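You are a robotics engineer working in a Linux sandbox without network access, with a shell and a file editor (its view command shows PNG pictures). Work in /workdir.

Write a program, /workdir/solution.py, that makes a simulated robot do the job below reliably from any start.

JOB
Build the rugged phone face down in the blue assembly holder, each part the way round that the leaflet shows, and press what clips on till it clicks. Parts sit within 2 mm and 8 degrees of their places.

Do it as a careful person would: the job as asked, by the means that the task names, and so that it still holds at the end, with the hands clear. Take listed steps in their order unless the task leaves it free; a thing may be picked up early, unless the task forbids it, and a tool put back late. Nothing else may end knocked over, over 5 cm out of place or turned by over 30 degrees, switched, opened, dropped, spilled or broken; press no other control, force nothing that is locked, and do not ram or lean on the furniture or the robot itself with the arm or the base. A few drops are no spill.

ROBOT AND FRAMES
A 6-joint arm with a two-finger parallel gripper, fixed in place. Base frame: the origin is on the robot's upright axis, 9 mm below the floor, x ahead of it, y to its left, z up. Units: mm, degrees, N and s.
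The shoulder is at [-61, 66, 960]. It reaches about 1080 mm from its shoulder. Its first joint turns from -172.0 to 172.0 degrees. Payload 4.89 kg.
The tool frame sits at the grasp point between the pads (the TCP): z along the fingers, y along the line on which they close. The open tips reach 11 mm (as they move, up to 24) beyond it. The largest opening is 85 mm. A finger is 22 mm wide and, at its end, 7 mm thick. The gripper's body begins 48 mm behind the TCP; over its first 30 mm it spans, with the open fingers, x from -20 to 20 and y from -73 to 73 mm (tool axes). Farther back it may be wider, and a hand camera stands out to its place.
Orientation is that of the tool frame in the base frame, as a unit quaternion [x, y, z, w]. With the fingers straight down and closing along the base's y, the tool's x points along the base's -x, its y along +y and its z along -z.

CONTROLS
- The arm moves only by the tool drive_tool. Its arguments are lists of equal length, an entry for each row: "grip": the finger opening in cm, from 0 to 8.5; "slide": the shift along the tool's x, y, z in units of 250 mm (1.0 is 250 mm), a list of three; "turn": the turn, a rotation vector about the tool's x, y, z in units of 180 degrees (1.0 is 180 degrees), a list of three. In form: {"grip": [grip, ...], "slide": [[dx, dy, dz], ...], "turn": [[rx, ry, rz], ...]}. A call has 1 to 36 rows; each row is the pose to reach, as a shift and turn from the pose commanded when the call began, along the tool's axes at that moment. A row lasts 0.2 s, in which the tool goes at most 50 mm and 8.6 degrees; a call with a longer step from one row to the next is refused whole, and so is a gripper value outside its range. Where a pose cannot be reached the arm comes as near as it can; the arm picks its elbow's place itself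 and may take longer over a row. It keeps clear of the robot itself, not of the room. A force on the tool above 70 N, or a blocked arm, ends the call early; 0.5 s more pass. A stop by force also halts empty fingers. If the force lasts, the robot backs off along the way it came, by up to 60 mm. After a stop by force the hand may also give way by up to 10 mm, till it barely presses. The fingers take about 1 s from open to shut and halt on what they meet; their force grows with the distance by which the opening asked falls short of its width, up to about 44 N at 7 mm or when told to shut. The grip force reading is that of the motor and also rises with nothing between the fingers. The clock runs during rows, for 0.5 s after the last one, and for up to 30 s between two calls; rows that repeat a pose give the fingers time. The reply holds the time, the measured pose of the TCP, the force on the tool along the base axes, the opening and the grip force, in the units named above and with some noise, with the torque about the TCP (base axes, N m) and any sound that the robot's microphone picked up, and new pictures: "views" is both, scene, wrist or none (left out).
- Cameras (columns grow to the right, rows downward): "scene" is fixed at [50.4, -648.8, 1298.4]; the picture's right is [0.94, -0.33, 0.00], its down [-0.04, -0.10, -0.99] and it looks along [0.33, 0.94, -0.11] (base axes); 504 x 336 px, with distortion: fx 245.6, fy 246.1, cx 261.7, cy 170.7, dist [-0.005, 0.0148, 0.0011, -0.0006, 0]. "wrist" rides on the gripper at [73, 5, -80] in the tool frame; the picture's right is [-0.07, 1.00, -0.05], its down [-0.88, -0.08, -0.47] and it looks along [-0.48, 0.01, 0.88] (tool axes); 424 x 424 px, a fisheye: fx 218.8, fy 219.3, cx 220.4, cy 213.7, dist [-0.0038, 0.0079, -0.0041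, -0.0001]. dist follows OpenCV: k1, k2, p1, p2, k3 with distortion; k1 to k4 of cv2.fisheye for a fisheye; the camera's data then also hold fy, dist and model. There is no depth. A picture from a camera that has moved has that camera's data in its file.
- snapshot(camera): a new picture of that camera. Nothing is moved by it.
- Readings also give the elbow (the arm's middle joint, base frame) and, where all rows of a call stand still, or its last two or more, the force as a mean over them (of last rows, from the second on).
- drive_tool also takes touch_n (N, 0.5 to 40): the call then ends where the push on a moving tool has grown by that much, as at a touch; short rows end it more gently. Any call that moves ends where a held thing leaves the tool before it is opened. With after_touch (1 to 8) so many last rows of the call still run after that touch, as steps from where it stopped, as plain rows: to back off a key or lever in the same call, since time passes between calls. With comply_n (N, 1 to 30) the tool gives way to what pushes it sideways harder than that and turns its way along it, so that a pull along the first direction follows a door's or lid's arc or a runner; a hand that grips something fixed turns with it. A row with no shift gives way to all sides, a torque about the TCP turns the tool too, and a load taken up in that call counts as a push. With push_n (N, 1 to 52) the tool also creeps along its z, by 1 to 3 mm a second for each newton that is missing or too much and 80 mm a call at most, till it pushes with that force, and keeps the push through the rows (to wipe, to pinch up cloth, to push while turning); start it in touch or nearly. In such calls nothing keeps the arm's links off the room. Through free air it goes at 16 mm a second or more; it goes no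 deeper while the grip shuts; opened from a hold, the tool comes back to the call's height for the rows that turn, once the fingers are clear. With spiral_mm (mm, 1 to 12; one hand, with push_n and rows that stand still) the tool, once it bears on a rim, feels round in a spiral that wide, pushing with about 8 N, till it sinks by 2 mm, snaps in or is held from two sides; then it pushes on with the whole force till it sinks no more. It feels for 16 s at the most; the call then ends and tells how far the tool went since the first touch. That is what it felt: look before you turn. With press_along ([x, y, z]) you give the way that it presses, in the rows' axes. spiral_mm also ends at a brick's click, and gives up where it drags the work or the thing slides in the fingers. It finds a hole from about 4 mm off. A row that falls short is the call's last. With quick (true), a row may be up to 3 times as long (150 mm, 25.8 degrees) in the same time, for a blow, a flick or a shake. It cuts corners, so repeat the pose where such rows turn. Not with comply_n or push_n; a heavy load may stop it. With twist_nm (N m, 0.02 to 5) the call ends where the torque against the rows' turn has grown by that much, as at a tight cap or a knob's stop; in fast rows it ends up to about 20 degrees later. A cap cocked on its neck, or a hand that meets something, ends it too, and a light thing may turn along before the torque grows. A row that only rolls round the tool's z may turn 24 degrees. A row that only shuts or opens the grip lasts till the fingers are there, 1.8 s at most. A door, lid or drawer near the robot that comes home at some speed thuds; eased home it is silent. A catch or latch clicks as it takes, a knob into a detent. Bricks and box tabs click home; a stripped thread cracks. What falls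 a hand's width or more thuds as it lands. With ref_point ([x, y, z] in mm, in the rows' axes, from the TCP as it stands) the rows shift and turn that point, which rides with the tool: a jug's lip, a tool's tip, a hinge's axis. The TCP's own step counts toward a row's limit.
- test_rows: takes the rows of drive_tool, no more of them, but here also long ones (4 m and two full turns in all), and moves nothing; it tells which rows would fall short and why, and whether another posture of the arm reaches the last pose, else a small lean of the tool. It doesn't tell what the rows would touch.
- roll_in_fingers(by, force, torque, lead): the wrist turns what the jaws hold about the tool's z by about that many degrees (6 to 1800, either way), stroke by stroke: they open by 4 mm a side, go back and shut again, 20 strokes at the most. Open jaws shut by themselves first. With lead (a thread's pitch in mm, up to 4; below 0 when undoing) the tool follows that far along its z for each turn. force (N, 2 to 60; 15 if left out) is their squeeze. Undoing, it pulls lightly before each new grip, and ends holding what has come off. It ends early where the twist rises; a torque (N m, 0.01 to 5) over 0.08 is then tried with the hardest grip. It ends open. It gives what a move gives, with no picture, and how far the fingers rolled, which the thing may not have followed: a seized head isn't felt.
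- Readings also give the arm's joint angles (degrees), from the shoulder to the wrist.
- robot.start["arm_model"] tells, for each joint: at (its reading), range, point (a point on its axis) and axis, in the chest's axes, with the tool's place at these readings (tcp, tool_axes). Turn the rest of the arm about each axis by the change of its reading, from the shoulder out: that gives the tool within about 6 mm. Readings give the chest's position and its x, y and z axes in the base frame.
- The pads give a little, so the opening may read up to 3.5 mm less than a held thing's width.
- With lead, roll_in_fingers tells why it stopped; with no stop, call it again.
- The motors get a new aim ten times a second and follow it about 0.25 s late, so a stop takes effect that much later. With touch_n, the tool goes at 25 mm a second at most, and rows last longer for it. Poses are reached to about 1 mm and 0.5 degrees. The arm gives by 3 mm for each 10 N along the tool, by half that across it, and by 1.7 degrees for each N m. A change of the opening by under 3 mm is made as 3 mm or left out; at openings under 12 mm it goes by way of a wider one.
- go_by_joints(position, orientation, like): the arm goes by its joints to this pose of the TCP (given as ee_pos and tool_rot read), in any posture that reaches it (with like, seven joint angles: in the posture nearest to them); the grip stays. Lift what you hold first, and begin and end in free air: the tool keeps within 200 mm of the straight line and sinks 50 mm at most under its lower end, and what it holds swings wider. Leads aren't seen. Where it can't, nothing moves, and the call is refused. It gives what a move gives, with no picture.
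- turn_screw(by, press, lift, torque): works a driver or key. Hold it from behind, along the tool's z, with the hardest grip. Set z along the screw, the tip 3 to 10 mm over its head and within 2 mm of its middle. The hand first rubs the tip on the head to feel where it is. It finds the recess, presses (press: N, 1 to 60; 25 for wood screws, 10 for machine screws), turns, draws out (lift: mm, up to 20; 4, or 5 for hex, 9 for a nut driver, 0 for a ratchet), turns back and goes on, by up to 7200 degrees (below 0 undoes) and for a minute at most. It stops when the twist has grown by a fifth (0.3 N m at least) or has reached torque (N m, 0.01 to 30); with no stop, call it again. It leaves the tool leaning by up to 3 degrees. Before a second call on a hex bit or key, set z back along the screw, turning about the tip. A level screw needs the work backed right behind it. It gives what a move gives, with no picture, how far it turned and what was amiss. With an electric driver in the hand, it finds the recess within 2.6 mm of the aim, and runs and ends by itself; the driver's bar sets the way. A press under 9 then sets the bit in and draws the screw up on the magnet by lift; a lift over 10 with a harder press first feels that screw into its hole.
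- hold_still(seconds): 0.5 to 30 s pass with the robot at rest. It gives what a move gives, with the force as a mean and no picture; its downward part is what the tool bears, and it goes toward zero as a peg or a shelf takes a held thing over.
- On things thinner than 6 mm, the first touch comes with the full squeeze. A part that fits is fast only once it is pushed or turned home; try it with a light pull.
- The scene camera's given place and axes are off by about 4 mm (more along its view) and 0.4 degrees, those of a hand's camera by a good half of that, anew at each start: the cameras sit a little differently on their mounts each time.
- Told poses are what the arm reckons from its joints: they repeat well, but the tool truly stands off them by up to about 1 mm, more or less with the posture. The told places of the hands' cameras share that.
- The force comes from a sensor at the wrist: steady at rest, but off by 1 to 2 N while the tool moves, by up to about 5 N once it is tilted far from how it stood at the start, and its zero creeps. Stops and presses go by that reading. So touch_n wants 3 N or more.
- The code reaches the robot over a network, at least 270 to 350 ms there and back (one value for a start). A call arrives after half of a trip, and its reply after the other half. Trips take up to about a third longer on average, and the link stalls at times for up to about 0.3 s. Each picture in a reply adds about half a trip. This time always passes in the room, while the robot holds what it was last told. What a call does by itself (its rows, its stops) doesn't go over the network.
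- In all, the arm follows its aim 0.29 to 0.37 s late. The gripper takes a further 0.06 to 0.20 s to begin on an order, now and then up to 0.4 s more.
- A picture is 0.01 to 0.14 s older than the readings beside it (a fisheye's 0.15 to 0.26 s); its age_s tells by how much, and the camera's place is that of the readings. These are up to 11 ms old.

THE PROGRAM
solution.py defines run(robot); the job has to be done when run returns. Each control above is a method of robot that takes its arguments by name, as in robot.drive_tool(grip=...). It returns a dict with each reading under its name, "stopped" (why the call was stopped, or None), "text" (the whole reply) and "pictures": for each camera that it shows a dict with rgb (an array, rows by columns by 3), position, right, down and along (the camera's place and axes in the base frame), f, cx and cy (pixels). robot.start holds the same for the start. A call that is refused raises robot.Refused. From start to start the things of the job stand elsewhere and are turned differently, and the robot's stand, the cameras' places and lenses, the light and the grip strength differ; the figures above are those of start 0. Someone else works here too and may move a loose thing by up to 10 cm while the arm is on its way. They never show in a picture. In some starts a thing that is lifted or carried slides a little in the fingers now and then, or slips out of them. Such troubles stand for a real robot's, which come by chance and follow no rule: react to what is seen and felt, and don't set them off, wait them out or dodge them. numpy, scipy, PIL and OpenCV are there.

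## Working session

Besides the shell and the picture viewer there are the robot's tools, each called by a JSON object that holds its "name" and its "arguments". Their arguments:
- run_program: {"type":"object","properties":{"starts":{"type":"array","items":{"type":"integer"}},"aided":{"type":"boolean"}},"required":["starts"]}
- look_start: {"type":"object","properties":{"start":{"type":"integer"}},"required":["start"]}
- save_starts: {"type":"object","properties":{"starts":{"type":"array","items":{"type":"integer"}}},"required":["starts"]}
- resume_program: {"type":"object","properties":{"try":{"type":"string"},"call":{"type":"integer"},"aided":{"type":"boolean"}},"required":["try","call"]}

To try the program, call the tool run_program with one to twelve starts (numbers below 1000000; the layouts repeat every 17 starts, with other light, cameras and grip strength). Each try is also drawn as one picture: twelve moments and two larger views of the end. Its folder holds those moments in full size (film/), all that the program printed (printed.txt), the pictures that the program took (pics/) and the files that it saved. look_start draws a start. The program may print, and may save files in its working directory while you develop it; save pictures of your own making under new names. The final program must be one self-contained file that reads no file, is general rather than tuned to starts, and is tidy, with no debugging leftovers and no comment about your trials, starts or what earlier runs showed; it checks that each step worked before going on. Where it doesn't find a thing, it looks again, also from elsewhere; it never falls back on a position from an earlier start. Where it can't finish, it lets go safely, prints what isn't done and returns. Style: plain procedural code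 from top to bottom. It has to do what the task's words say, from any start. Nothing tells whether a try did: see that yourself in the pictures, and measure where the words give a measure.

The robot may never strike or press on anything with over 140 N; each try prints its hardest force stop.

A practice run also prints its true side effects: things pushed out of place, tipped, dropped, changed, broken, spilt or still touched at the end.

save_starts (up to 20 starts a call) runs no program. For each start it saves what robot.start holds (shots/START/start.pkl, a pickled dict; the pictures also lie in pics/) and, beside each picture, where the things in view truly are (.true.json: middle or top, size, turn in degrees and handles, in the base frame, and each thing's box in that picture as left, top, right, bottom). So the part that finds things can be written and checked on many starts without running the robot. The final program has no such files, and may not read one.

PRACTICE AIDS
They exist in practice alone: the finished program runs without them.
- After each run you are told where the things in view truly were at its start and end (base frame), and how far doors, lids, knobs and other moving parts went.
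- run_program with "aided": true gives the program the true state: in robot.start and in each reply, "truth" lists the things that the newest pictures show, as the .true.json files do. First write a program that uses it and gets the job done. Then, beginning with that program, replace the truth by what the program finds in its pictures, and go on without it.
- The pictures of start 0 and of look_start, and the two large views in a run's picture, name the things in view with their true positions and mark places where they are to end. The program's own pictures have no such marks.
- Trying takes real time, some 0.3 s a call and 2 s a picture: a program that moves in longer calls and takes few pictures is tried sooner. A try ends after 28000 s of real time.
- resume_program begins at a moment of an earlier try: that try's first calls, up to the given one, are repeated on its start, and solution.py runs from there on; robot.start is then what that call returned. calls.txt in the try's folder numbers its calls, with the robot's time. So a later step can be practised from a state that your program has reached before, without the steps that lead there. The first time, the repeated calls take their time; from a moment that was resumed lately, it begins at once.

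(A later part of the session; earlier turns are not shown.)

View /workdir/pics/a.png

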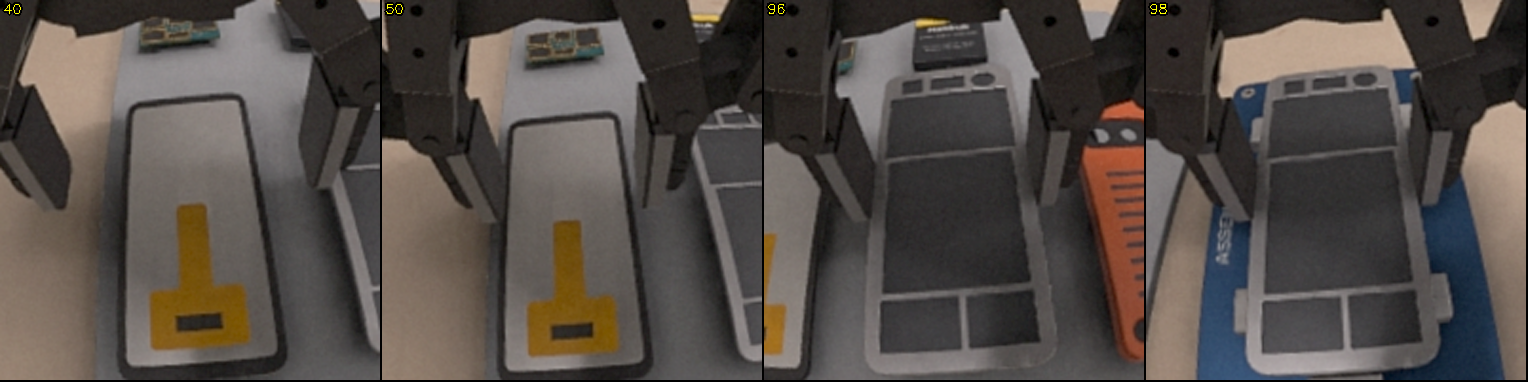

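```bash
cd /workdir; ls; ls dev; wc -l dev/*.py
```

```text
dev
pics
runs
shots
solution.py
start0
arm.py
base.py
bundle.py
collect1.py
eng.py
exp1.py
hook.py
leaf.py
lg.sh
mk.sh
models.py
models0.py
o.txt
shapes.txt
showfit.py
shp.py
sp.py
state0.pk
state1.pk
state10.pk
state13.pk
state14.pk
state16.pk
state18.pk
state2.pk
state31.pk
state5.pk
state7.pk
state8.pk
t1.py
t2.py
vis.py
   63 dev/arm.py
   27 dev/base.py
   82 dev/bundle.py
   91 dev/collect1.py
  153 dev/eng.py
  104 dev/exp1.py
   24 dev/hook.py
   24 dev/leaf.py
   44 dev/models.py
   23 dev/models0.py
   12 dev/showfit.py
   11 dev/shp.py
    9 dev/sp.py
   19 dev/t1.py
   11 dev/t2.py
   35 dev/vis.py
  732 total
```

```bash
cd /workdir/dev; cat eng.py
```

```text
import numpy as np, cv2
from scipy.spatial.transform import Rotation as Rot

CAM = {'fix': np.eye(4), 'mount': None, 'blur': 0.9, 'gamma': 1.0}

def pose(p=(0, 0, 0), yaw=0.0, R=None):
    T = np.eye(4); T[:3, 3] = p
    T[:3, :3] = Rot.from_euler('z', yaw, degrees=True).as_matrix() if R is None else R
    return T
def twist(d): return pose(d[:3], R=Rot.from_rotvec(d[3:6]).as_matrix())
def inv(T): return np.linalg.inv(T)
def apply(T, P): return np.asarray(P, float) @ T[:3, :3].T + T[:3, 3]
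def yaw_of(T): return np.degrees(np.arctan2(T[1, 0] - T[0, 1], T[0, 0] + T[1, 1]))
def tip_reach(gap): return np.interp(gap, (0, 10, 20, 30, 40, 50, 60, 70, 78, 85), (24.1, 24.4, 24.35, 23.8, 22.8, 21.2, 19.1, 16.4, 13.7, 11.0))

def view(pic, gap):
    R = np.stack([pic['right'], pic['down'], pic['along']], 1)
    told = pose(pic['position'], R=Rot.from_matrix(R).as_matrix())
    return dict(told=told, rgb=(255 * (pic['rgb'] / 255.) ** CAM['gamma']).astype(np.float32), f=np.array([pic['f'], pic['fy']]), c=np.array([pic['cx'], pic['cy']]), k=pic['dist'], gap=gap)
def eye(v): return v['told'] @ CAM['fix']
def hand(v): return v['told'] @ inv(CAM['mount'])
def pixels(v, P):
    r = np.hypot(P[..., 0], P[..., 1]) + 1e-9; t = np.arctan2(r, P[..., 2]); k = v['k']; t2 = t * t
    return v['c'] + v['f'] * P[..., :2] * (t * (1 + t2 * (k[0] + t2 * (k[1] + t2 * (k[2] + t2 * k[3])))) / r)[..., None]
def rays(v, uv):
    q = (uv - v['c']) / v['f']; td = np.linalg.norm(q, axis=-1) + 1e-9; t = td; k = v['k']
    for _ in range(4):
        t2 = t * t; t = td / (1 + t2 * (k[0] + t2 * (k[1] + t2 * (k[2] + t2 * k[3]))))
    return np.concatenate([q * (np.sin(t) / td)[..., None], np.cos(t)[..., None]], -1)

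from functools import lru_cache
@lru_cache(maxsize=4096)
def outline(x, y, w, h, r, skew=0.0):
    r = max(0.01, min(r, w / 2, h / 2)); pts = []
    for k, (sx, sy) in enumerate(((1, 1), (-1, 1), (-1, -1), (1, -1))):
        a = (k + np.linspace(0, 1, 7 if r > 1.2 else 3)) * np.pi / 2
        pts += list(np.stack([sx * (w / 2 - r) + r * np.cos(a), sy * (h / 2 - r) + r * np.sin(a)], 1))
    out = np.concatenate([np.linspace(a, b, int(np.ceil(np.linalg.norm(b - a) / 6 - 1e-6)), endpoint=False) for a, b in zip(pts, pts[1:] + pts[:1])])
    out[:, 0] += skew * out[:, 1]
    return out + (x, y)

def paint(canvas, to_px, layers, at, palette, key):
    """at: the camera's place in the body's own axes; to_px maps body points to the canvas."""
    def label(colour, face): return palette.setdefault((key, colour, face), len(palette))
    def px(xy, z): return np.round(16 * np.clip(to_px(np.column_stack([xy, np.full(len(xy), z)])), -2e4, 2e4)).astype(np.int32)
    for colour, x, y, w, h, r, z0, z1, *skew in layers:
        xy = outline(x, y, w, h, r, *skew)
        if z1 < z0:
            cv2.fillPoly(canvas, [px(xy, z0)], label(colour, 3), shift=4)
            q = xy + (at[:2] - xy) * (z0 - z1) / (at[2] - z1) - (x, y)
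            r = min(r, w / 2, h / 2); core = np.clip(q, (r - w / 2, r - h / 2), (w / 2 - r, h / 2 - r)); d = q - core
            q = core + d * np.minimum(1, r / (np.linalg.norm(d, axis=1, keepdims=True) + 1e-9))
            cv2.fillPoly(canvas, [px(q + (x, y), z0)], label(colour, 0), shift=4)
            continue
        top = px(xy, z1)
        if z1 > z0:
            foot = px(xy, z0); e = np.roll(xy, -1, 0) - xy
            seen = e[:, 1] * (at[0] - xy[:, 0]) - e[:, 0] * (at[1] - xy[:, 1]) > 0
            quads = np.stack([top, np.roll(top, -1, 0), np.roll(foot, -1, 0), foot], 1)
            for face, which in ((1, abs(e[:, 0]) > abs(e[:, 1])), (2, abs(e[:, 0]) <= abs(e[:, 1]))):
                if (seen & which).any(): cv2.fillPoly(canvas, quads[seen & which], label(colour, face), shift=4)
        cv2.fillPoly(canvas, [top], label(colour, 0), shift=4)

def open_pixels(v):
    """Pixels that show neither the gripper nor the lens's rim."""
    m = np.zeros(v['rgb'].shape[:2], np.uint8); n = m.shape[0]
    cv2.circle(m, (n // 2, n // 2), int(0.51 * n), 1, -1)
    T = inv(CAM['mount'] @ CAM['fix']); g = v['gap'] / 2; tip = tip_reach(v['gap'])
    for s in (-1, 1):
        for x, y0, y1, z0, z1 in ((12, g - 0.4, g + 9, tip - 38, tip + 0.8), (15, g + 5, g + 20, tip - 60, tip - 20), (21, g - 5, g + 42, tip - 62, tip - 37), (22, 0, 80, -70, -30)):
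            P = np.array([(a, s * b, c) for a in (-x, x) for b in np.linspace(y0, y1, 4) for c in np.linspace(z0, z1, 4)])
            cv2.fillConvexPoly(m, cv2.convexHull(np.round(16 * pixels(v, apply(T, P))).astype(np.int32)), 0, shift=4)
    return m

def blur(a, s): return cv2.GaussianBlur(a, (0, 0), s).reshape(a.shape)

def window(v, layers, T, scale, margin=4):
    C = inv(eye(v)) @ T
    P = np.concatenate([np.column_stack([outline(*l[1:6], *l[8:]), np.full(len(outline(*l[1:6], *l[8:])), z)]) for l in layers for z in l[6:8]])
    uv = pixels(v, apply(C, P * scale)); n = v['rgb'].shape[0]
    lo = np.clip(np.floor(uv.min(0)).astype(int) - margin - 3, 0, n); hi = np.clip(np.ceil(uv.max(0)).astype(int) + margin + 4, 0, n)
    if (hi - lo).min() < 8: return None
    m = np.zeros((hi - lo)[::-1], np.uint8); cv2.fillConvexPoly(m, cv2.convexHull(np.round(uv - lo).astype(np.int32)), 1)
    m = cv2.dilate(m, cv2.getStructuringElement(cv2.MORPH_ELLIPSE, (2 * margin + 1,) * 2))
    if 'open' not in v: v['open'] = open_pixels(v)
    m = m * v['open'][lo[1]:hi[1], lo[0]:hi[0]]
    return (lo, hi, m.astype(np.float32)) if m.sum() > 40 else None

def cover(v, bodies, scale, lo, hi):
    w, h = hi - lo; ss = 8 if w * h < 9000 else 4
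    canvas = np.zeros((h * ss, w * ss), np.uint8); palette = {(None, 'back', 0): 0}
    for key, (layers, T) in enumerate(bodies):
        C = inv(eye(v)) @ T
        paint(canvas, lambda P: (pixels(v, apply(C, P * scale)) - lo + 0.5) * ss - 0.5, layers, inv(C)[:3, 3] / scale, palette, key)
    cell = (np.arange(h * ss) // ss * w)[:, None] + np.arange(w * ss) // ss
    M = np.bincount((cell * len(palette) + canvas).ravel(), minlength=w * h * len(palette)).reshape(h, w, -1).astype(np.float32) / ss ** 2
    used = M.sum((0, 1)) > 0
    return blur(np.ascontiguousarray(M[..., used]), CAM['blur']), [k for k, u in zip(palette, used) if u]

def detail(a, m):
    m = m[..., None]
    return blur(a * m, 0.6) / (blur(m, 0.6) + 1e-6) - blur(a * m, 3.0) / (blur(m, 3.0) + 1e-6)

def compare(v, bodies, scale, win, colours):
    lo, hi, m = win; on = m > 0
    M, keys = cover(v, bodies, scale, lo, hi)
    I = v['rgb'][lo[1]:hi[1], lo[0]:hi[0]]
    A = detail(M, m)[on]; b = detail(I, m)[on]
    usual = np.array([colours[k[1]] for k in keys], np.float32) * np.array([[(1, .8, .8, 1.2)[k[2]]] for k in keys], np.float32)
    usual = usual * I[on].mean(0) / (M[on] @ usual).mean(0)
    w = np.ones(len(b), np.float32); gain = np.ones((len(b), 1), np.float32); sums = np.zeros(m.shape + (2,), np.float32)
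    for _ in range(3):
        Ag = A * gain; Aw = Ag * w[:, None]
        c = usual + np.linalg.solve(Aw.T @ Ag + 0.05 * np.eye(len(keys)), Aw.T @ (b - Ag @ usual))
        p = A @ c
        sums[on] = np.stack([(p * b).sum(1), (p * p).sum(1)], 1); local = blur(sums, 7)[on] + 0.15 * sums[on][:, 1].mean() + 1e-6
        gain = np.clip(local[:, :1] / local[:, 1:], 0.4, 1.8)
        r = b - gain * p; e = (r * r).sum(1); s2 = 6 * np.median(e) + 0.15 * (b * b).sum(1).mean()
        w = 1 / (1 + e / s2)
    return dict(model=(M @ c).astype(np.float32), r=r, w=w, b=b, s2=s2, I=I, c=dict(zip(keys, c)), M=M, gain=gain)

def normal_equations(v, bodies, i, scale, colours, margin=4):
    """Unknowns: the body's shift and turn in its own axes, its scale, and the camera's shift and turn."""
    layers, T = bodies[i]
    win = window(v, layers, T, scale, margin)
    if win is None: return None
    lo, hi, m = win; on = m > 0
    q = compare(v, bodies, scale, win, colours)
    C = inv(eye(v)) @ T; R = C[:3, :3]; B = inv(C)
    uv = np.stack(np.meshgrid(np.arange(lo[0], hi[0]), np.arange(lo[1], hi[1])), -1)
    d = rays(v, uv); z = max(l[7] for l in layers) * scale - 1
    P = d * np.clip((z - B[2, 3]) / np.minimum(d @ B[2, :3], -1e-3), 20, 900)[..., None]
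    base = pixels(v, P); D = np.stack([(pixels(v, P + 0.01 * e) - base) / 0.01 for e in np.eye(3)], -1)
    gy, gx = np.gradient(q['model'], axis=(0, 1))
    G = -(gx[..., None] * D[..., None, 0, :] + gy[..., None] * D[..., None, 1, :])
    G = detail(G.reshape(m.shape + (9,)).astype(np.float32), m)[on].reshape(-1, 3, 3) * q['gain'][..., None]
    P = P[on][:, None]; Q = apply(B, P); GB = G @ R
    J = np.concatenate([GB, np.cross(Q, GB), (GB * Q).sum(-1, keepdims=True), -G, -np.cross(P, G)], -1).reshape(-1, 13)
    w = np.repeat(q['w'], 3) / q['s2']
    q['H'] = (J * w[:, None]).T @ J; q['g'] = J.T @ (w * q['r'].ravel()); q['m'] = m
    q['score'] = 1 - (q['r'] ** 2).sum() / (q['b'] ** 2).sum()
    return q

def fit(views, bodies, i, scale, colours, free=(0, 1, 2, 5), rounds=12):
    bodies = list(bodies); free = list(free)
    for _ in range(rounds):
        qs = [q for q in (normal_equations(v, bodies, i, scale, colours) for v in views) if q]
        H = sum(q['H'] for q in qs); g = sum(q['g'] for q in qs); d = np.zeros(13)
        d[free] = np.linalg.solve(H[np.ix_(free, free)] + 1e-3 * np.eye(len(free)), g[free])
        bodies[i] = (bodies[i][0], bodies[i][1] @ twist(d[:6])); scale *= 1 + d[6]
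        CAM['fix'] = CAM['fix'] @ twist(d[7:])
        if abs(d * [1, 1, 1, 20, 20, 20, 50, 1, 1, 1, 100, 100, 100]).max() < 0.02: break
    return bodies[i][1], scale, qs
```

```bash
cd /workdir/dev; cat models.py; cat arm.py; cat hook.py; cat mk.sh
```

```text
COLOURS = dict(back=(120, 122, 125), black=(35, 35, 37), dark=(62, 63, 66), grey=(110, 110, 112),
               steel=(175, 175, 178), white=(215, 213, 208), amber=(205, 135, 25), orange=(205, 80, 30),
               gold=(190, 155, 80), teal=(25, 80, 85), green=(40, 105, 50), yellow=(210, 175, 35),
               copper=(195, 105, 50), red=(170, 40, 42), blue=(35, 70, 150), beige=(170, 158, 125),
               plate=(35, 75, 135), label=(130, 150, 180))
BOTH = (-1, 1)
BAYS = ((-16, 56, 9.7, 9.7, .3), (0, 56, 15.7, 8.7, .3), (16, 56, 10.7, 10.7, 9), (0, 31.5, 50.7, 34.8, .3),
        (0, -14, 46.7, 52.9, .3), (-11.5, -51, 24.7, 16.8, .3), (13.5, -51, 20.7, 16.8, .3))
SOCKETS = ((-16, 8, 13.5, 13.5), (0, 8, 10.5, 10.5), (16, 3, 14.5, 22.5), (-15.5, -9, 14.4, 11.5), (0, -12, 12.4, 6.4))
SHAPES = dict(
    holder=[('plate', 0, 0, 107.4, 170.9, 6.4, -10, 0)]
    + [(c, 45.1 * i, 77.2 * j, d, d, 9, 0, 0) for c, d in (('steel', 7.2), ('grey', 3.1)) for i in BOTH for j in BOTH]
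    + [('white', 33.4 * i, 42 * j, 7.6, 15.6, 1, 0, 6.3) for i in BOTH for j in BOTH]
    + [('white', 0, 70.3 * j, 23.7, 7.6, 1, 0, 6.3) for j in BOTH] + [('label', -46.1, 0, 5.4, 41, 0, 0, 0)],
    screen=[('black', 0, 0, 57.8, 132, 7.3, 0, 4), ('steel', 0, 0, 51.1, 120.1, 3, 4, 4),
            ('amber', 0, -21, 11.6, 45.4, 1.5, 4, 4), ('amber', 0, -44, 33.6, 21.5, 1.5, 4, 4),
            ('dark', 0, -46, 15.7, 5.6, 0, 4, 4)],
    frame=[('steel', 0, 0, 57.8, 132, 7.3, 0, 5)] + [('dark', *bay, 5, 3.2) for bay in BAYS],
    shell=[('orange', 0, 0, 57.8, 132, 7.3, 0, 9.8)]
    + [('black', 20 * i, 56 * j, 9.75, 9.75, 9, 9.8, 7.6) for i in BOTH for j in BOTH]
    + [('black', -7, 39.5, 36.7, 19.75, 2.8, 9.8, 7.6), ('grey', -16, 39.5, 10.5, 10.5, 9, 7.5, 7.5),
       ('grey', 0, 39.5, 7.9, 7.9, 9, 7.5, 7.5)]
    + [('dark', 0, 14.1 - 7.03 * i, 39.9, 2.4, 9, 9.8, 9.8) for i in range(9)],
    logic=[('teal', 0, 0, 50, 34, 1, 0, 1.8)] + [('gold', x, y, w + 1.8, h + 1.8, .5, 1.8, 3) for x, y, w, h in SOCKETS]
    + [('dark', *socket, .2, 3, 1.6) for socket in SOCKETS],
    battery=[('black', 0, 0, 45.8, 51.9, 1, 0, 6), ('yellow', 0, 21.5, 44.7, 7.9, .3, 6, 6),
             ('grey', 0, 10.3, 26.8, 4.3, 0, 6, 6)],
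    link=[('black', 1.55, 33.1, 11.8, 5.5, .3, 0, 5.2), ('white', -2.8, -33.7, 8.7, 4.5, .3, 2, 5.2),
          ('amber', -.55, -25.3, 8.1, 12.2, 0, 4.4, 5.2, .35), ('amber', 1.55, 5.9, 8.1, 50.3, 0, 4.4, 5.2)],
    ringer=[('black', 0, 0, 19.9, 15.9, 1.5, 0, 6.2), ('steel', 0, 0, 17, 13, 1, 6.2, 6.2)]
    + [('dark', 2.2 * i, 0, 1, 10.4, .4, 6.2, 6.2) for i in range(-3, 4)],
    port=[('green', 0, 0, 24, 16, 1, 0, 3), ('gold', 7, 4, 9.1, 5.2, .3, 3, 3.8), ('white', -3, -4.4, 7.9, 6.5, .5, 3, 5.8)],
    shield=[('copper', 0, 0, 13.9, 21.9, .6, 0, 5.2)]
    + [('dark', 3.5 * i, 7 * j, 1.2, 1.2, 9, 5.2, 5.2) for i in BOTH for j in BOTH],
    guard=[('dark', 0, 0, 35.9, 18.9, 2.9, 0, 4.3)]
    + [(c, 8 * i, 0, d, d, 9, z, 5.2) for c, d, z in (('white', 12.9, 4.3), ('black', 10.1, 5.2)) for i in BOTH],
    ear=[('black', 0, 0, 14.9, 7.9, 1.4, 0, 5.4), ('gold', 0, 0, 12.2, 5.4, 1.6, 5.4, 5.4)],
    selfie=[('red', 0, 0, 9, 9, 1, 0, 5), ('white', 0, 0, 8.2, 8.2, 9, 5, 6.2), ('black', 0, 0, 6.1, 6.1, 9, 6.2, 6.2)],
    wide=[('blue', 0, 0, 10, 10, 1, 0, 5), ('steel', 0, 0, 9.1, 9.1, 9, 5, 6.3), ('black', 0, 0, 6.8, 6.8, 9, 6.3, 6.3)],
    large=[('beige', 0, 0, 13, 13, 1, 0, 5), ('white', 0, 0, 11.8, 11.8, 9, 5, 6.3), ('black', 0, 0, 8.9, 8.9, 9, 6.3, 6.3)],
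    reader=[('white', 0, 0, 13.8, 10.8, .5, 0, 5.2)]
    + [('gold', 3.4 * i, 2.1 * j, 2.4, 3.2, .2, 5.2, 5.2) for i in (-1, 0, 1) for j in BOTH],
    bumper=[('black', 0, 0, 9, 9, 9, 0, 5.6)],
    motor=[('steel', 0, 0, 9.9, 9.9, 9, 0, 5.4), ('yellow', 0, 0, 6.6, 6.6, 9, 5.4, 5.4)])
DOWN = np.diag([-1.0, 1.0, -1.0])
ARM = {}

def note(reply):
    ARM['reply'] = reply; ARM['gap'] = reply['finger_gap']
    ARM['at'] = pose(reply['ee_pos'], R=Rot.from_quat(reply['tool_rot']).as_matrix())
    ARM['force'] = np.array(reply.get('mean force') or reply['wrist_force'])
    return reply

def begin(robot):
    ARM['robot'] = robot; note(robot.start); ARM['aim'] = ARM['at'].copy(); ARM['grip'] = min(85.0, ARM['gap'])
    ARM['axis'] = np.add(robot.start['chest position'], (60, 0, 0))
    CAM['mounts'] = []

def posture(T):
    w = T[:3, 3] - 242 * T[:3, 2] - ARM['axis']
    a = np.arctan2(w[1], w[0]) - np.arcsin(min(1, 134 / np.hypot(w[0], w[1])))
    n = np.array([-np.sin(a), np.cos(a), 0]); b = np.cross(T[:3, 2], n); b /= np.linalg.norm(b)
    return np.linalg.norm(w - 134 * n - 100 * b), np.degrees(np.arctan2(T[:3, 1] @ b, T[:3, 1] @ n))

def reachable(T, stretch=806):
    d, j6 = posture(T)
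    return d < stretch and abs(j6) < 171

def upright(p, yaw): return pose(p, yaw) @ pose(R=DOWN)
def shifted(T, d): return pose(d) @ T

def line(A, B, step):
    turn = Rot.from_matrix(A[:3, :3].T @ B[:3, :3]); q = turn.as_quat()
    roll = (2 * np.arctan2(q[2], q[3]) + np.pi) % (2 * np.pi) - np.pi
    lean = (turn * Rot.from_rotvec([0, 0, -roll])).as_rotvec()
    need = np.radians(posture(B)[1] - posture(A)[1]); roll += 2 * np.pi * np.round((need - roll) / (2 * np.pi))
    d = B[:3, 3] - A[:3, 3]
    n = int(np.ceil(max(np.linalg.norm(d) / step, np.degrees(np.hypot(roll, np.linalg.norm(lean))) / 8.2, 0.5)))
    return [pose(A[:3, 3] + f * d, R=A[:3, :3] @ (Rot.from_rotvec(f * lean) * Rot.from_rotvec([0, 0, f * roll])).as_matrix()) for f in np.arange(1, n + 1) / n]

def drive(rows, grip=None, **options):
    if grip is not None: ARM['grip'] = float(np.clip(grip, 0, 85))
    for k in range(0, len(rows), 36):
        part = rows[k:k + 36]; A = ARM['aim']; steps = [inv(A) @ T for T in part]
        reply = note(ARM['robot'].drive_tool(grip=[ARM['grip'] / 10] * len(part), slide=[(D[:3, 3] / 250).tolist() for D in steps],
                     turn=[(Rot.from_matrix(D[:3, :3]).as_rotvec() / np.pi).tolist() for D in steps], **options))
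        ARM['aim'] = part[-1]
        if reply['stopped'] or 'push_n' in options:
            way = part[-1][:3, 3] - A[:3, 3] if 'touch_n' in options else A[:3, 2]; way = way / np.linalg.norm(way)
            ARM['aim'] = shifted(part[-1], way * (way @ (ARM['at'] - part[-1])[:3, 3]))
            if np.linalg.norm((ARM['aim'] - ARM['at'])[:3, 3]) > 1.5: ARM['aim'] = ARM['at'].copy()
            if reply['stopped']: break
    return reply

def go(*places, grip=None, step=45, rest=0, **options):
    rows = []; A = ARM['aim']
    for B in places: rows += line(A, B, step); A = B
    reply = drive(rows + [A] * rest, grip, **options)
    return reply

def look():
    pic = ARM['robot'].snapshot(camera='wrist')['pictures']['wrist']
    v = view(pic, ARM['gap'])
    if len(CAM['mounts']) < 12:
        CAM['mounts'].append(inv(ARM['at']) @ v['told']); m = np.array(CAM['mounts'])
        CAM['mount'] = pose(m[:, :3, 3].mean(0), R=Rot.from_matrix(m[:, :3, :3]).mean().as_matrix())
    return v
import pickle as _pk, sys as _sys, time as _time
np.set_printoptions(precision=2, suppress=True, linewidth=200)
NAMES = dict(screen='touch screen module',frame='metal mid frame',shell='orange back shell',logic='logic board',battery='rugged phone battery',link='orange link strip',ringer='ringer speaker',port='green port board',shield='copper shield can',guard='black lens guard',ear='ear speaker',selfie='red selfie camera',wide='blue wide camera',large='large camera',reader='white card reader',bumper='black rubber bumper',motor='coin motor')
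DBG = dict(calls=0, truth={}, log=open('log.txt', 'w'), t0=_time.time())
class Spy:
    def __init__(s, r): s.r = r; s.start = r.start; s.Refused = r.Refused
    def __getattr__(s, n):
        def f(**kw):
            r = getattr(s.r, n)(**kw); DBG['calls'] += 1
            for t in r.get('truth') or []: DBG['truth'][t['name'] + (str(t['centre']) if 'bumper' in t['name'] else '')] = t
            fr = _sys._getframe(1); st = []
            while fr and fr.f_code.co_name not in ('run', '<module>'): st.append(fr.f_code.co_name); fr = fr.f_back
            st = '/'.join([x for x in st[::-1] if x not in ('drive', 'go', 'look')])
            if n == 'snapshot':
                _pk.dump(dict(r['pictures'][kw['camera']], truth=r.get('truth'), gap=ARM['gap'], at=ARM['at'], CAM=CAM, W=globals().get('JOB'), where=st), open('p%04d.pkl' % DBG['calls'], 'wb'))
                print(DBG['calls'], st, 'PIC', file=DBG['log'], flush=True)
            elif 'ee_pos' in r:
                extra = [l for l in r['text'].split('\n') if l.split(':')[0] not in ('time_s','ee_pos','tool_rot','wrist_force','mean force','moment','finger_gap','grasp_force','joint angles','elbow','chest position','chest axes') and not l.startswith('joints allow')]
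                extra = ' | '.join(extra).replace("the force on the tool changed by as much as was asked; the commanded pose now lies on the row's line, as far along as the tool got", 'TOUCH')
                print(DBG['calls'], st, r['time_s'], {k: v for k, v in kw.items() if k not in ('grip', 'slide', 'turn')} or '', r['ee_pos'], 'F', r.get('mean force') or r['wrist_force'], 'M', r['moment'], 'gap %.1f' % (10 * kw.get('grip', [0])[-1]), r['finger_gap'], r['grasp_force'], extra, file=DBG['log'], flush=True)
            return r
        return f
def brief(T): return '%s %s' % (T[:3, 3], Rot.from_matrix(T[:3, :3]).as_rotvec(degrees=True))
def log(*a): print('#', *a, file=DBG['log'], flush=True)
#!/bin/bash
cd /workdir/dev; cat "$@" > ../solution.py; mkdir -p /tmp/chk; cd /tmp/chk; python3 -c "import runpy; runpy.run_path('/workdir/solution.py')" && echo built
```

```bash
cd /workdir/dev; cat exp1.py; cat vis.py; cat lg.sh sp.py
```

```text
JOB = {}
# name: parent, x, y, z, closing axis yaw (tool yaw in the part), width, offset, tip height over the part's foot, symmetry
PLAN = dict(screen=('holder', 0, 0, 0, 90, 58, (0, 0), 0.8, 1), frame=('holder', 0, 0, 4, 90, 58, (0, 0), 1.0, 1),
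  ear=('frame', 0, 56, 3.2, 0, 8, (0, 0), 2.4, 2), selfie=('frame', -16, 56, 3.2, 0, 9, (-3.5, 0), 2.4, 4), motor=('frame', 16, 56, 3.2, 0, 10, (3.5, 0), 2.4, 12),
  port=('frame', -11.5, -51, 3.2, 0, 16, (0, 0), 1.3, 1), ringer=('frame', 13.5, -51, 3.2, 0, 16, (1, 0), 2.6, 2),
  logic=('frame', 0, 31.5, 3.2, 90, 50, (0, 0), 0.4, 1),
  wide=('logic', 0, 8, 1.6, 0, 10, (0, 0), 2.4, 4), large=('logic', -16, 8, 1.6, 0, 13, (-2, 0), 2.4, 4),
  reader=('logic', -15.5, -9, 1.6, 90, 14, (0, -2), 2.4, 2), shield=('logic', 16, 3, 1.6, 0, 22, (2, 0), 2.4, 2),
  battery=('frame', 0, -14, 3.2, 90, 46, (0, 0), 2.6, 1), link=('frame', -1.55, -13.6, 4.8, 90, 8.1, (1.55, 0), 3.5, 1),
  shell=('frame', 0, 0, 4, 90, 58, (0, 0), 3, 1), guard=('shell', -7, 39.5, 7.6, 0, 19, (0, 0), 2.4, 2), bumper=('shell', 20, -56, 7.6, 90, 9, (0, 0), 2.6, 12))
def truth(n):
    t = [t for k, t in DBG['truth'].items() if k.startswith(NAMES[n])][0]
    return pose((*t['centre'][:2], t['foot_top_z'][0]), t['yaw'])
def refine(vs, bodies, i, free, blurs=(2, 0)):
    bodies = list(bodies)
    for b in blurs:
        CAM['blur'] = np.hypot(b, .7)
        T, s, qs = fit([dict(v, rgb=blur(v['rgb'], b)) for v in vs] if b else vs, bodies, i, JOB['s'], COLOURS, free)
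        JOB['s'] = s; bodies[i] = (bodies[i][0], T)
    return T, np.array([q['score'] for q in qs])
def setup():
    Rb = Rot.from_euler('y', 10, degrees=True).as_matrix() @ DOWN
    for y in (150, 560, 330):
        go(pose((620, y, 960), R=Rb), rest=1); v = look()
    z = truth('frame')[2, 3] - 2.7
    X, Y = np.meshgrid(np.arange(400, 900, 2.), np.arange(30, 630, 2.)); uv = pixels(v, apply(inv(eye(v)), np.dstack([X, Y, X * 0 + z]))).astype(np.float32)
    im = cv2.remap(v['rgb'], uv[..., 0], uv[..., 1], 1)
    (u, w), wh, a = cv2.minAreaRect(max(cv2.findContours((im[..., 2] > 1.5 * im[..., 0] + 5).astype(np.uint8), 0, 1)[0], key=cv2.contourArea))
    H = pose((400 + 2 * u, 30 + 2 * w, z), (a + 45) % 90 - 135); JOB['s'] = DBG['truth']['metal mid frame']['size'][1] / 132
    vs = []
    for yaw, tx, ty, off in ((0,0,0,(10,0,55)), (0,0,0,(80,35,55)), (0,0,0,(80,-35,55)), (90,0,0,(70,0,55)), (90,0,0,(10,0,55)), (0,0,25,(40,0,60)), (-90,0,0,(70,0,55)), (-90,0,0,(10,0,55)), (0,25,0,(70,-20,65)), (0,-25,0,(70,20,65))):
        go(H @ pose(yaw=yaw + 90) @ pose(off, R=Rot.from_euler('xy', (tx, ty), degrees=True).as_matrix() @ DOWN), rest=1); vs.append(look())
    H, sc = refine(vs, [(SHAPES['holder'], H)], 0, (0, 1, 2, 5, 6, 7, 8, 9, 10, 11, 12), (4, 2, 0))
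    log('holder', brief(H), JOB['s'], brief(CAM['fix']), sc)
    JOB['built'] = {'holder': H}
    JOB['dz'] = probe(H, 0, 0, 0); log('dz', JOB['dz'])
    for y in (130, 210): go(upright((H[0, 3] + 50, H[1, 3] - 380 + y, 830), 0)); look()
    go(upright((H[0, 3] - 30, H[1, 3] - 250, 800), 0)); look()
def probe(T, x, y, z, yaw=90):
    s = JOB['s']; G = T @ upright((x * s, y * s, z * s + tip_reach(0)), yaw)
    go(shifted(G, (0, 0, 15)), shifted(G, (0, 0, 4)), grip=0, rest=4); go(shifted(G, (0, 0, -6)), step=1, touch_n=3)
    h = ARM['at'][2, 3] - tip_reach(0) - T[2, 3]; go(shifted(G, (0, 0, 15)))
    return h
def settle(T, tol=.25, n=4):
    for _ in range(n):
        e = T[:3, 3] - ARM['at'][:3, 3]
        if abs(e).max() < tol: break
        go(shifted(ARM['aim'], e))
def seat(n):
    parent, x, y, z = PLAN[n][:4]
    return JOB['built'][parent] @ pose(np.array([x, y, z]) * JOB['s'])
def scene(): return [(SHAPES[n], T) for n, T in JOB['built'].items()]
def stereo(G, grip):
    vs = []
    for d in ((-65, 0, -14), (0, 0, -14)):
        go(shifted(G @ pose(d), (0, 0, 15)), G @ pose(d), grip=grip, rest=2); vs.append(look())
    return vs
def do(n, P=None):
    s = JOB['s']; parent, x, y, z, yaw, width, off, tip, sym = PLAN[n]; width *= s
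    G = upright((off[0], off[1], tip * s + tip_reach(width) + JOB['dz']), yaw)
    P = truth(n) if P is None else P
    opts = [(P @ pose(yaw=360 * k / sym), G @ pose(yaw=f)) for k in range(sym) for f in (0, 180)]
    P, G = min(opts, key=lambda o: abs(posture(o[0] @ o[1])[1]) ** 2 + abs(posture(seat(n) @ o[1])[1]) ** 2)
    go(shifted(P @ G, (0, 0, 35)))
    vs = stereo(P @ G, min(85, width + 25))
    P, sc = refine(vs, [(SHAPES[n], P)], 0, (0, 1, 2, 5) if sym < 5 else (0, 1, 2)); log(n, 'found', brief(P), sc)
    for q in PROBES.get(n, []): log('probe', n, q, (probe(P, *q) - JOB['dz']) / s)
    go(shifted(P @ G, (0, 0, 12)), grip=width + 7, rest=3); go(P @ G, step=5, rest=1); settle(P @ G, .3, 2)
    go(grip=width - 8, rest=3); held = inv(ARM['at']) @ P
    go(shifted(ARM['aim'], (0, 0, 25)), step=8, rest=1); v = look()
    U, sc = refine([v], [(SHAPES[n], hand(v) @ held)], 0, (0, 1, 5) if sym < 5 else (0, 1), (1.2, 0)); log('held', brief(inv(hand(v) @ held) @ U), sc); held = inv(hand(v)) @ U
    T = seat(n) @ inv(held); go(shifted(ARM['aim'], (0, 0, 15)), shifted(T, (0, 0, 30)), shifted(T, (0, 0, 8.5)), rest=2); v = look()
    B = scene() + [(SHAPES[n], hand(v) @ held)]
    U, sc = refine([v], B, len(B) - 1, (0, 1, 5) if sym < 5 else (0, 1), (1.2, 0)); log('held', brief(inv(hand(v) @ held) @ U), sc); held = inv(hand(v)) @ U; B[-1] = (SHAPES[n], U)
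    Q, sc = refine([v], B, list(JOB['built']).index(parent), (0, 1, 5), (0,)); log('parent', brief(inv(JOB['built'][parent]) @ Q), sc)
    S = Q @ inv(JOB['built'][parent]) @ seat(n)
    R = pose(yaw=yaw_of(S) - yaw_of(U)) @ pose(R=ARM['aim'][:3, :3]); T = pose(S[:3, 3] - apply(pose(yaw=yaw_of(S) - yaw_of(U)), (U - hand(v))[:3, 3]), R=R[:3, :3])
    up = {'screen': 7.5, 'shell': 6}.get(n, 3.5)
    go(shifted(T, (0, 0, up)), step=3); settle(shifted(T, (0, 0, up)))
    def rel(t): log(t, brief(inv(S) @ ARM['at'] @ held))
    rel('hover'); go(shifted(ARM['aim'], (0, 0, -up - 5)), step=.7, touch_n=3); rel('touch')
    go(rest=8, push_n=4); rel('push4')
    go(rest=8, push_n=10, spiral_mm=1.5); rel('spiral')
    go(rest=8, push_n=1.5); rel('push1')
    go(grip=width + 5, rest=3); go(shifted(ARM['aim'], (0, 0, 15)), step=5); ARM['aim'] = ARM['at'].copy()
    def check(t):
        vs = stereo(S @ G, min(85, width + 25)); B = scene() + [(SHAPES[n], S)]
        U, sc = refine(vs, B, len(B) - 1, (0, 1, 2, 5) if sym < 5 else (0, 1, 2)); log(t, brief(inv(S) @ U), sc)
        B[-1] = (SHAPES[n], U); V, sc = refine(vs, B, len(B) - 1, range(5), (0,)); log(t + '6', brief(inv(S) @ V), sc, [list(t.values())[1:6] for k, t in DBG['truth'].items() if k == NAMES[n]])
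        return U
    U = check('placed')
    top = max(l[7] for l in SHAPES[n]) * s
    for px, py in PRESS.get(n, [(0, 0)]):
        K = U @ pose((px * s, py * s, top + tip_reach(0) + JOB['dz']), R=G[:3, :3])
        go(shifted(K, (0, 0, 10)), grip=0, rest=5); go(shifted(K, (0, 0, -5)), step=1.5, touch_n=3); log('top', ARM['at'][2, 3] - K[2, 3])
        for f in (10, 25, 48): go(rest=10, push_n=f); log('top', f, ARM['at'][:3, 3] - K[:3, 3])
        go(shifted(K, (0, 0, 30)), step=5); ARM['aim'] = ARM['at'].copy()
    JOB['built'][n] = check('pressed')
    _pk.dump((JOB, CAM, {k: ARM[k] for k in ('aim', 'grip')}, DBG['calls'], DBG['truth']), open('state_%s.pk' % n, 'wb')); log('STATE', n, DBG['calls'], _time.time() - DBG['t0'])
PROBES = dict(screen=[(0, 20, 4)], frame=[(0, 13, 5), (0, 31, 3), (0, -14, 3)], logic=[(0, 0, 3)], battery=[(0, 0, 6)])
PRESS = dict(link=[(1.5, 24), (-2.8, -33)])
def run(robot):
    begin(Spy(robot)); setup()
    for n in ('screen', 'frame', 'ear', 'selfie', 'motor', 'port', 'ringer', 'logic'): do(n)
import numpy as np, cv2, pickle
from scipy.spatial.transform import Rotation as Rot
def rz(a): return Rot.from_euler('z', a, degrees=True).as_matrix()
def load(f): return pickle.load(open(f,'rb'))
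def project(pic, P):
    d = np.asarray(P,float) - pic['position']
    x, y, z = d @ pic['right'], d @ pic['down'], d @ pic['along']
    r = np.hypot(x, y) + 1e-9; t = np.arctan2(r, z); k = pic['dist']; t2=t*t
    td = t * (1 + t2*(k[0] + t2*(k[1] + t2*(k[2] + t2*k[3]))))
    return np.stack([pic['cx'] + pic['f'] * td * x / r, pic['cy'] + pic['fy'] * td * y / r], -1)
def ray(pic, uv):
    uv=np.asarray(uv,float)
    x=(uv[...,0]-pic['cx'])/pic['f']; y=(uv[...,1]-pic['cy'])/pic['fy']; td=np.hypot(x,y)+1e-12; t=td.copy(); k=pic['dist']
    for _ in range(5):
        t2=t*t; t=td/(1 + t2*(k[0] + t2*(k[1] + t2*(k[2] + t2*k[3]))))
    s=np.sin(t)/td
    return (s*x)[...,None]*pic['right']+(s*y)[...,None]*pic['down']+np.cos(t)[...,None]*pic['along']
def plane(pic, o, ex, ey, w, h, res, interp=cv2.INTER_CUBIC):
    a=(np.arange(int(round(w/res)))+.5)*res-w/2; b=(np.arange(int(round(h/res)))+.5)*res-h/2
    P=np.array(o,float)+a[None,:,None]*np.array(ex,float)+b[:,None,None]*np.array(ey,float)
    uv=project(pic,P).astype(np.float32)
    return cv2.remap(pic['rgb'],uv[...,0],uv[...,1],interp)
def top(pic,o,yaw,w,h,res):
    # picture right = thing's x axis, picture up = thing's y axis
    R=rz(yaw); return plane(pic,o,R[:,0],-R[:,1],w,h,res)
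def save(n,im): cv2.imwrite('/workdir/pics/'+n+'.png',np.clip(im,0,255).astype(np.uint8)[...,::-1] if im.ndim==3 else np.clip(im,0,255).astype(np.uint8))
def grid(ims,nc,pad=2):
    h=max(i.shape[0] for i in ims)+pad; w=max(i.shape[1] for i in ims)+pad; nr=(len(ims)+nc-1)//nc
    G=np.zeros((nr*h,nc*w,3),np.uint8)
    for k,i in enumerate(ims):
        if i.ndim==2: i=np.dstack([i]*3)
        G[(k//nc)*h:(k//nc)*h+i.shape[0],(k%nc)*w:(k%nc)*w+i.shape[1]]=np.clip(i,0,255)
    return G
def label(im,t,s=0.45):
    im=np.ascontiguousarray(np.clip(im,0,255).astype(np.uint8)); cv2.putText(im,t,(3,13),0,s,(0,0,0),3); cv2.putText(im,t,(3,13),0,s,(255,255,0),1); return im
#!/bin/bash
# lg.sh run from to [exclude-regex]
awk -v a=$2 -v b=$3 '{ if ($1 ~ /^[0-9]+$/) n=$1; if (n>=a && n<=b) print }' /workdir/runs/$1*/log.txt | grep -v PIC | grep -Ev "${4:-XXXX}" | sed 's/ M \[[^]]*\]//; s/stopped in row//' | tr -s ' ' | tr -d "',{}" | cut -c1-260
import vis, sys, glob, cv2, numpy as np
# sp.py run size crop n1 n2 ... : crops about the fingertips
d=glob.glob('/workdir/runs/'+sys.argv[1]+'*')[0]; size=int(sys.argv[2]); c=int(sys.argv[3]); ims=[]
for n in sys.argv[4:]:
    p=vis.load(d+'/p%04d.pkl'%int(n)); uv=vis.project(p,p['at'][:3,3]+p['at'][:3,2]*24)
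    if c>=424: uv=(212,212)
    im=cv2.getRectSubPix(p['rgb'],(c,c),tuple(float(round(u))+.5 for u in uv))[::-1,::-1]
    ims.append(vis.label(255*(cv2.resize(im,(size,size),interpolation=cv2.INTER_CUBIC)/255.)**.75,n))
vis.save('a',vis.grid(ims,max(1,min(len(ims),1600//size))))
```

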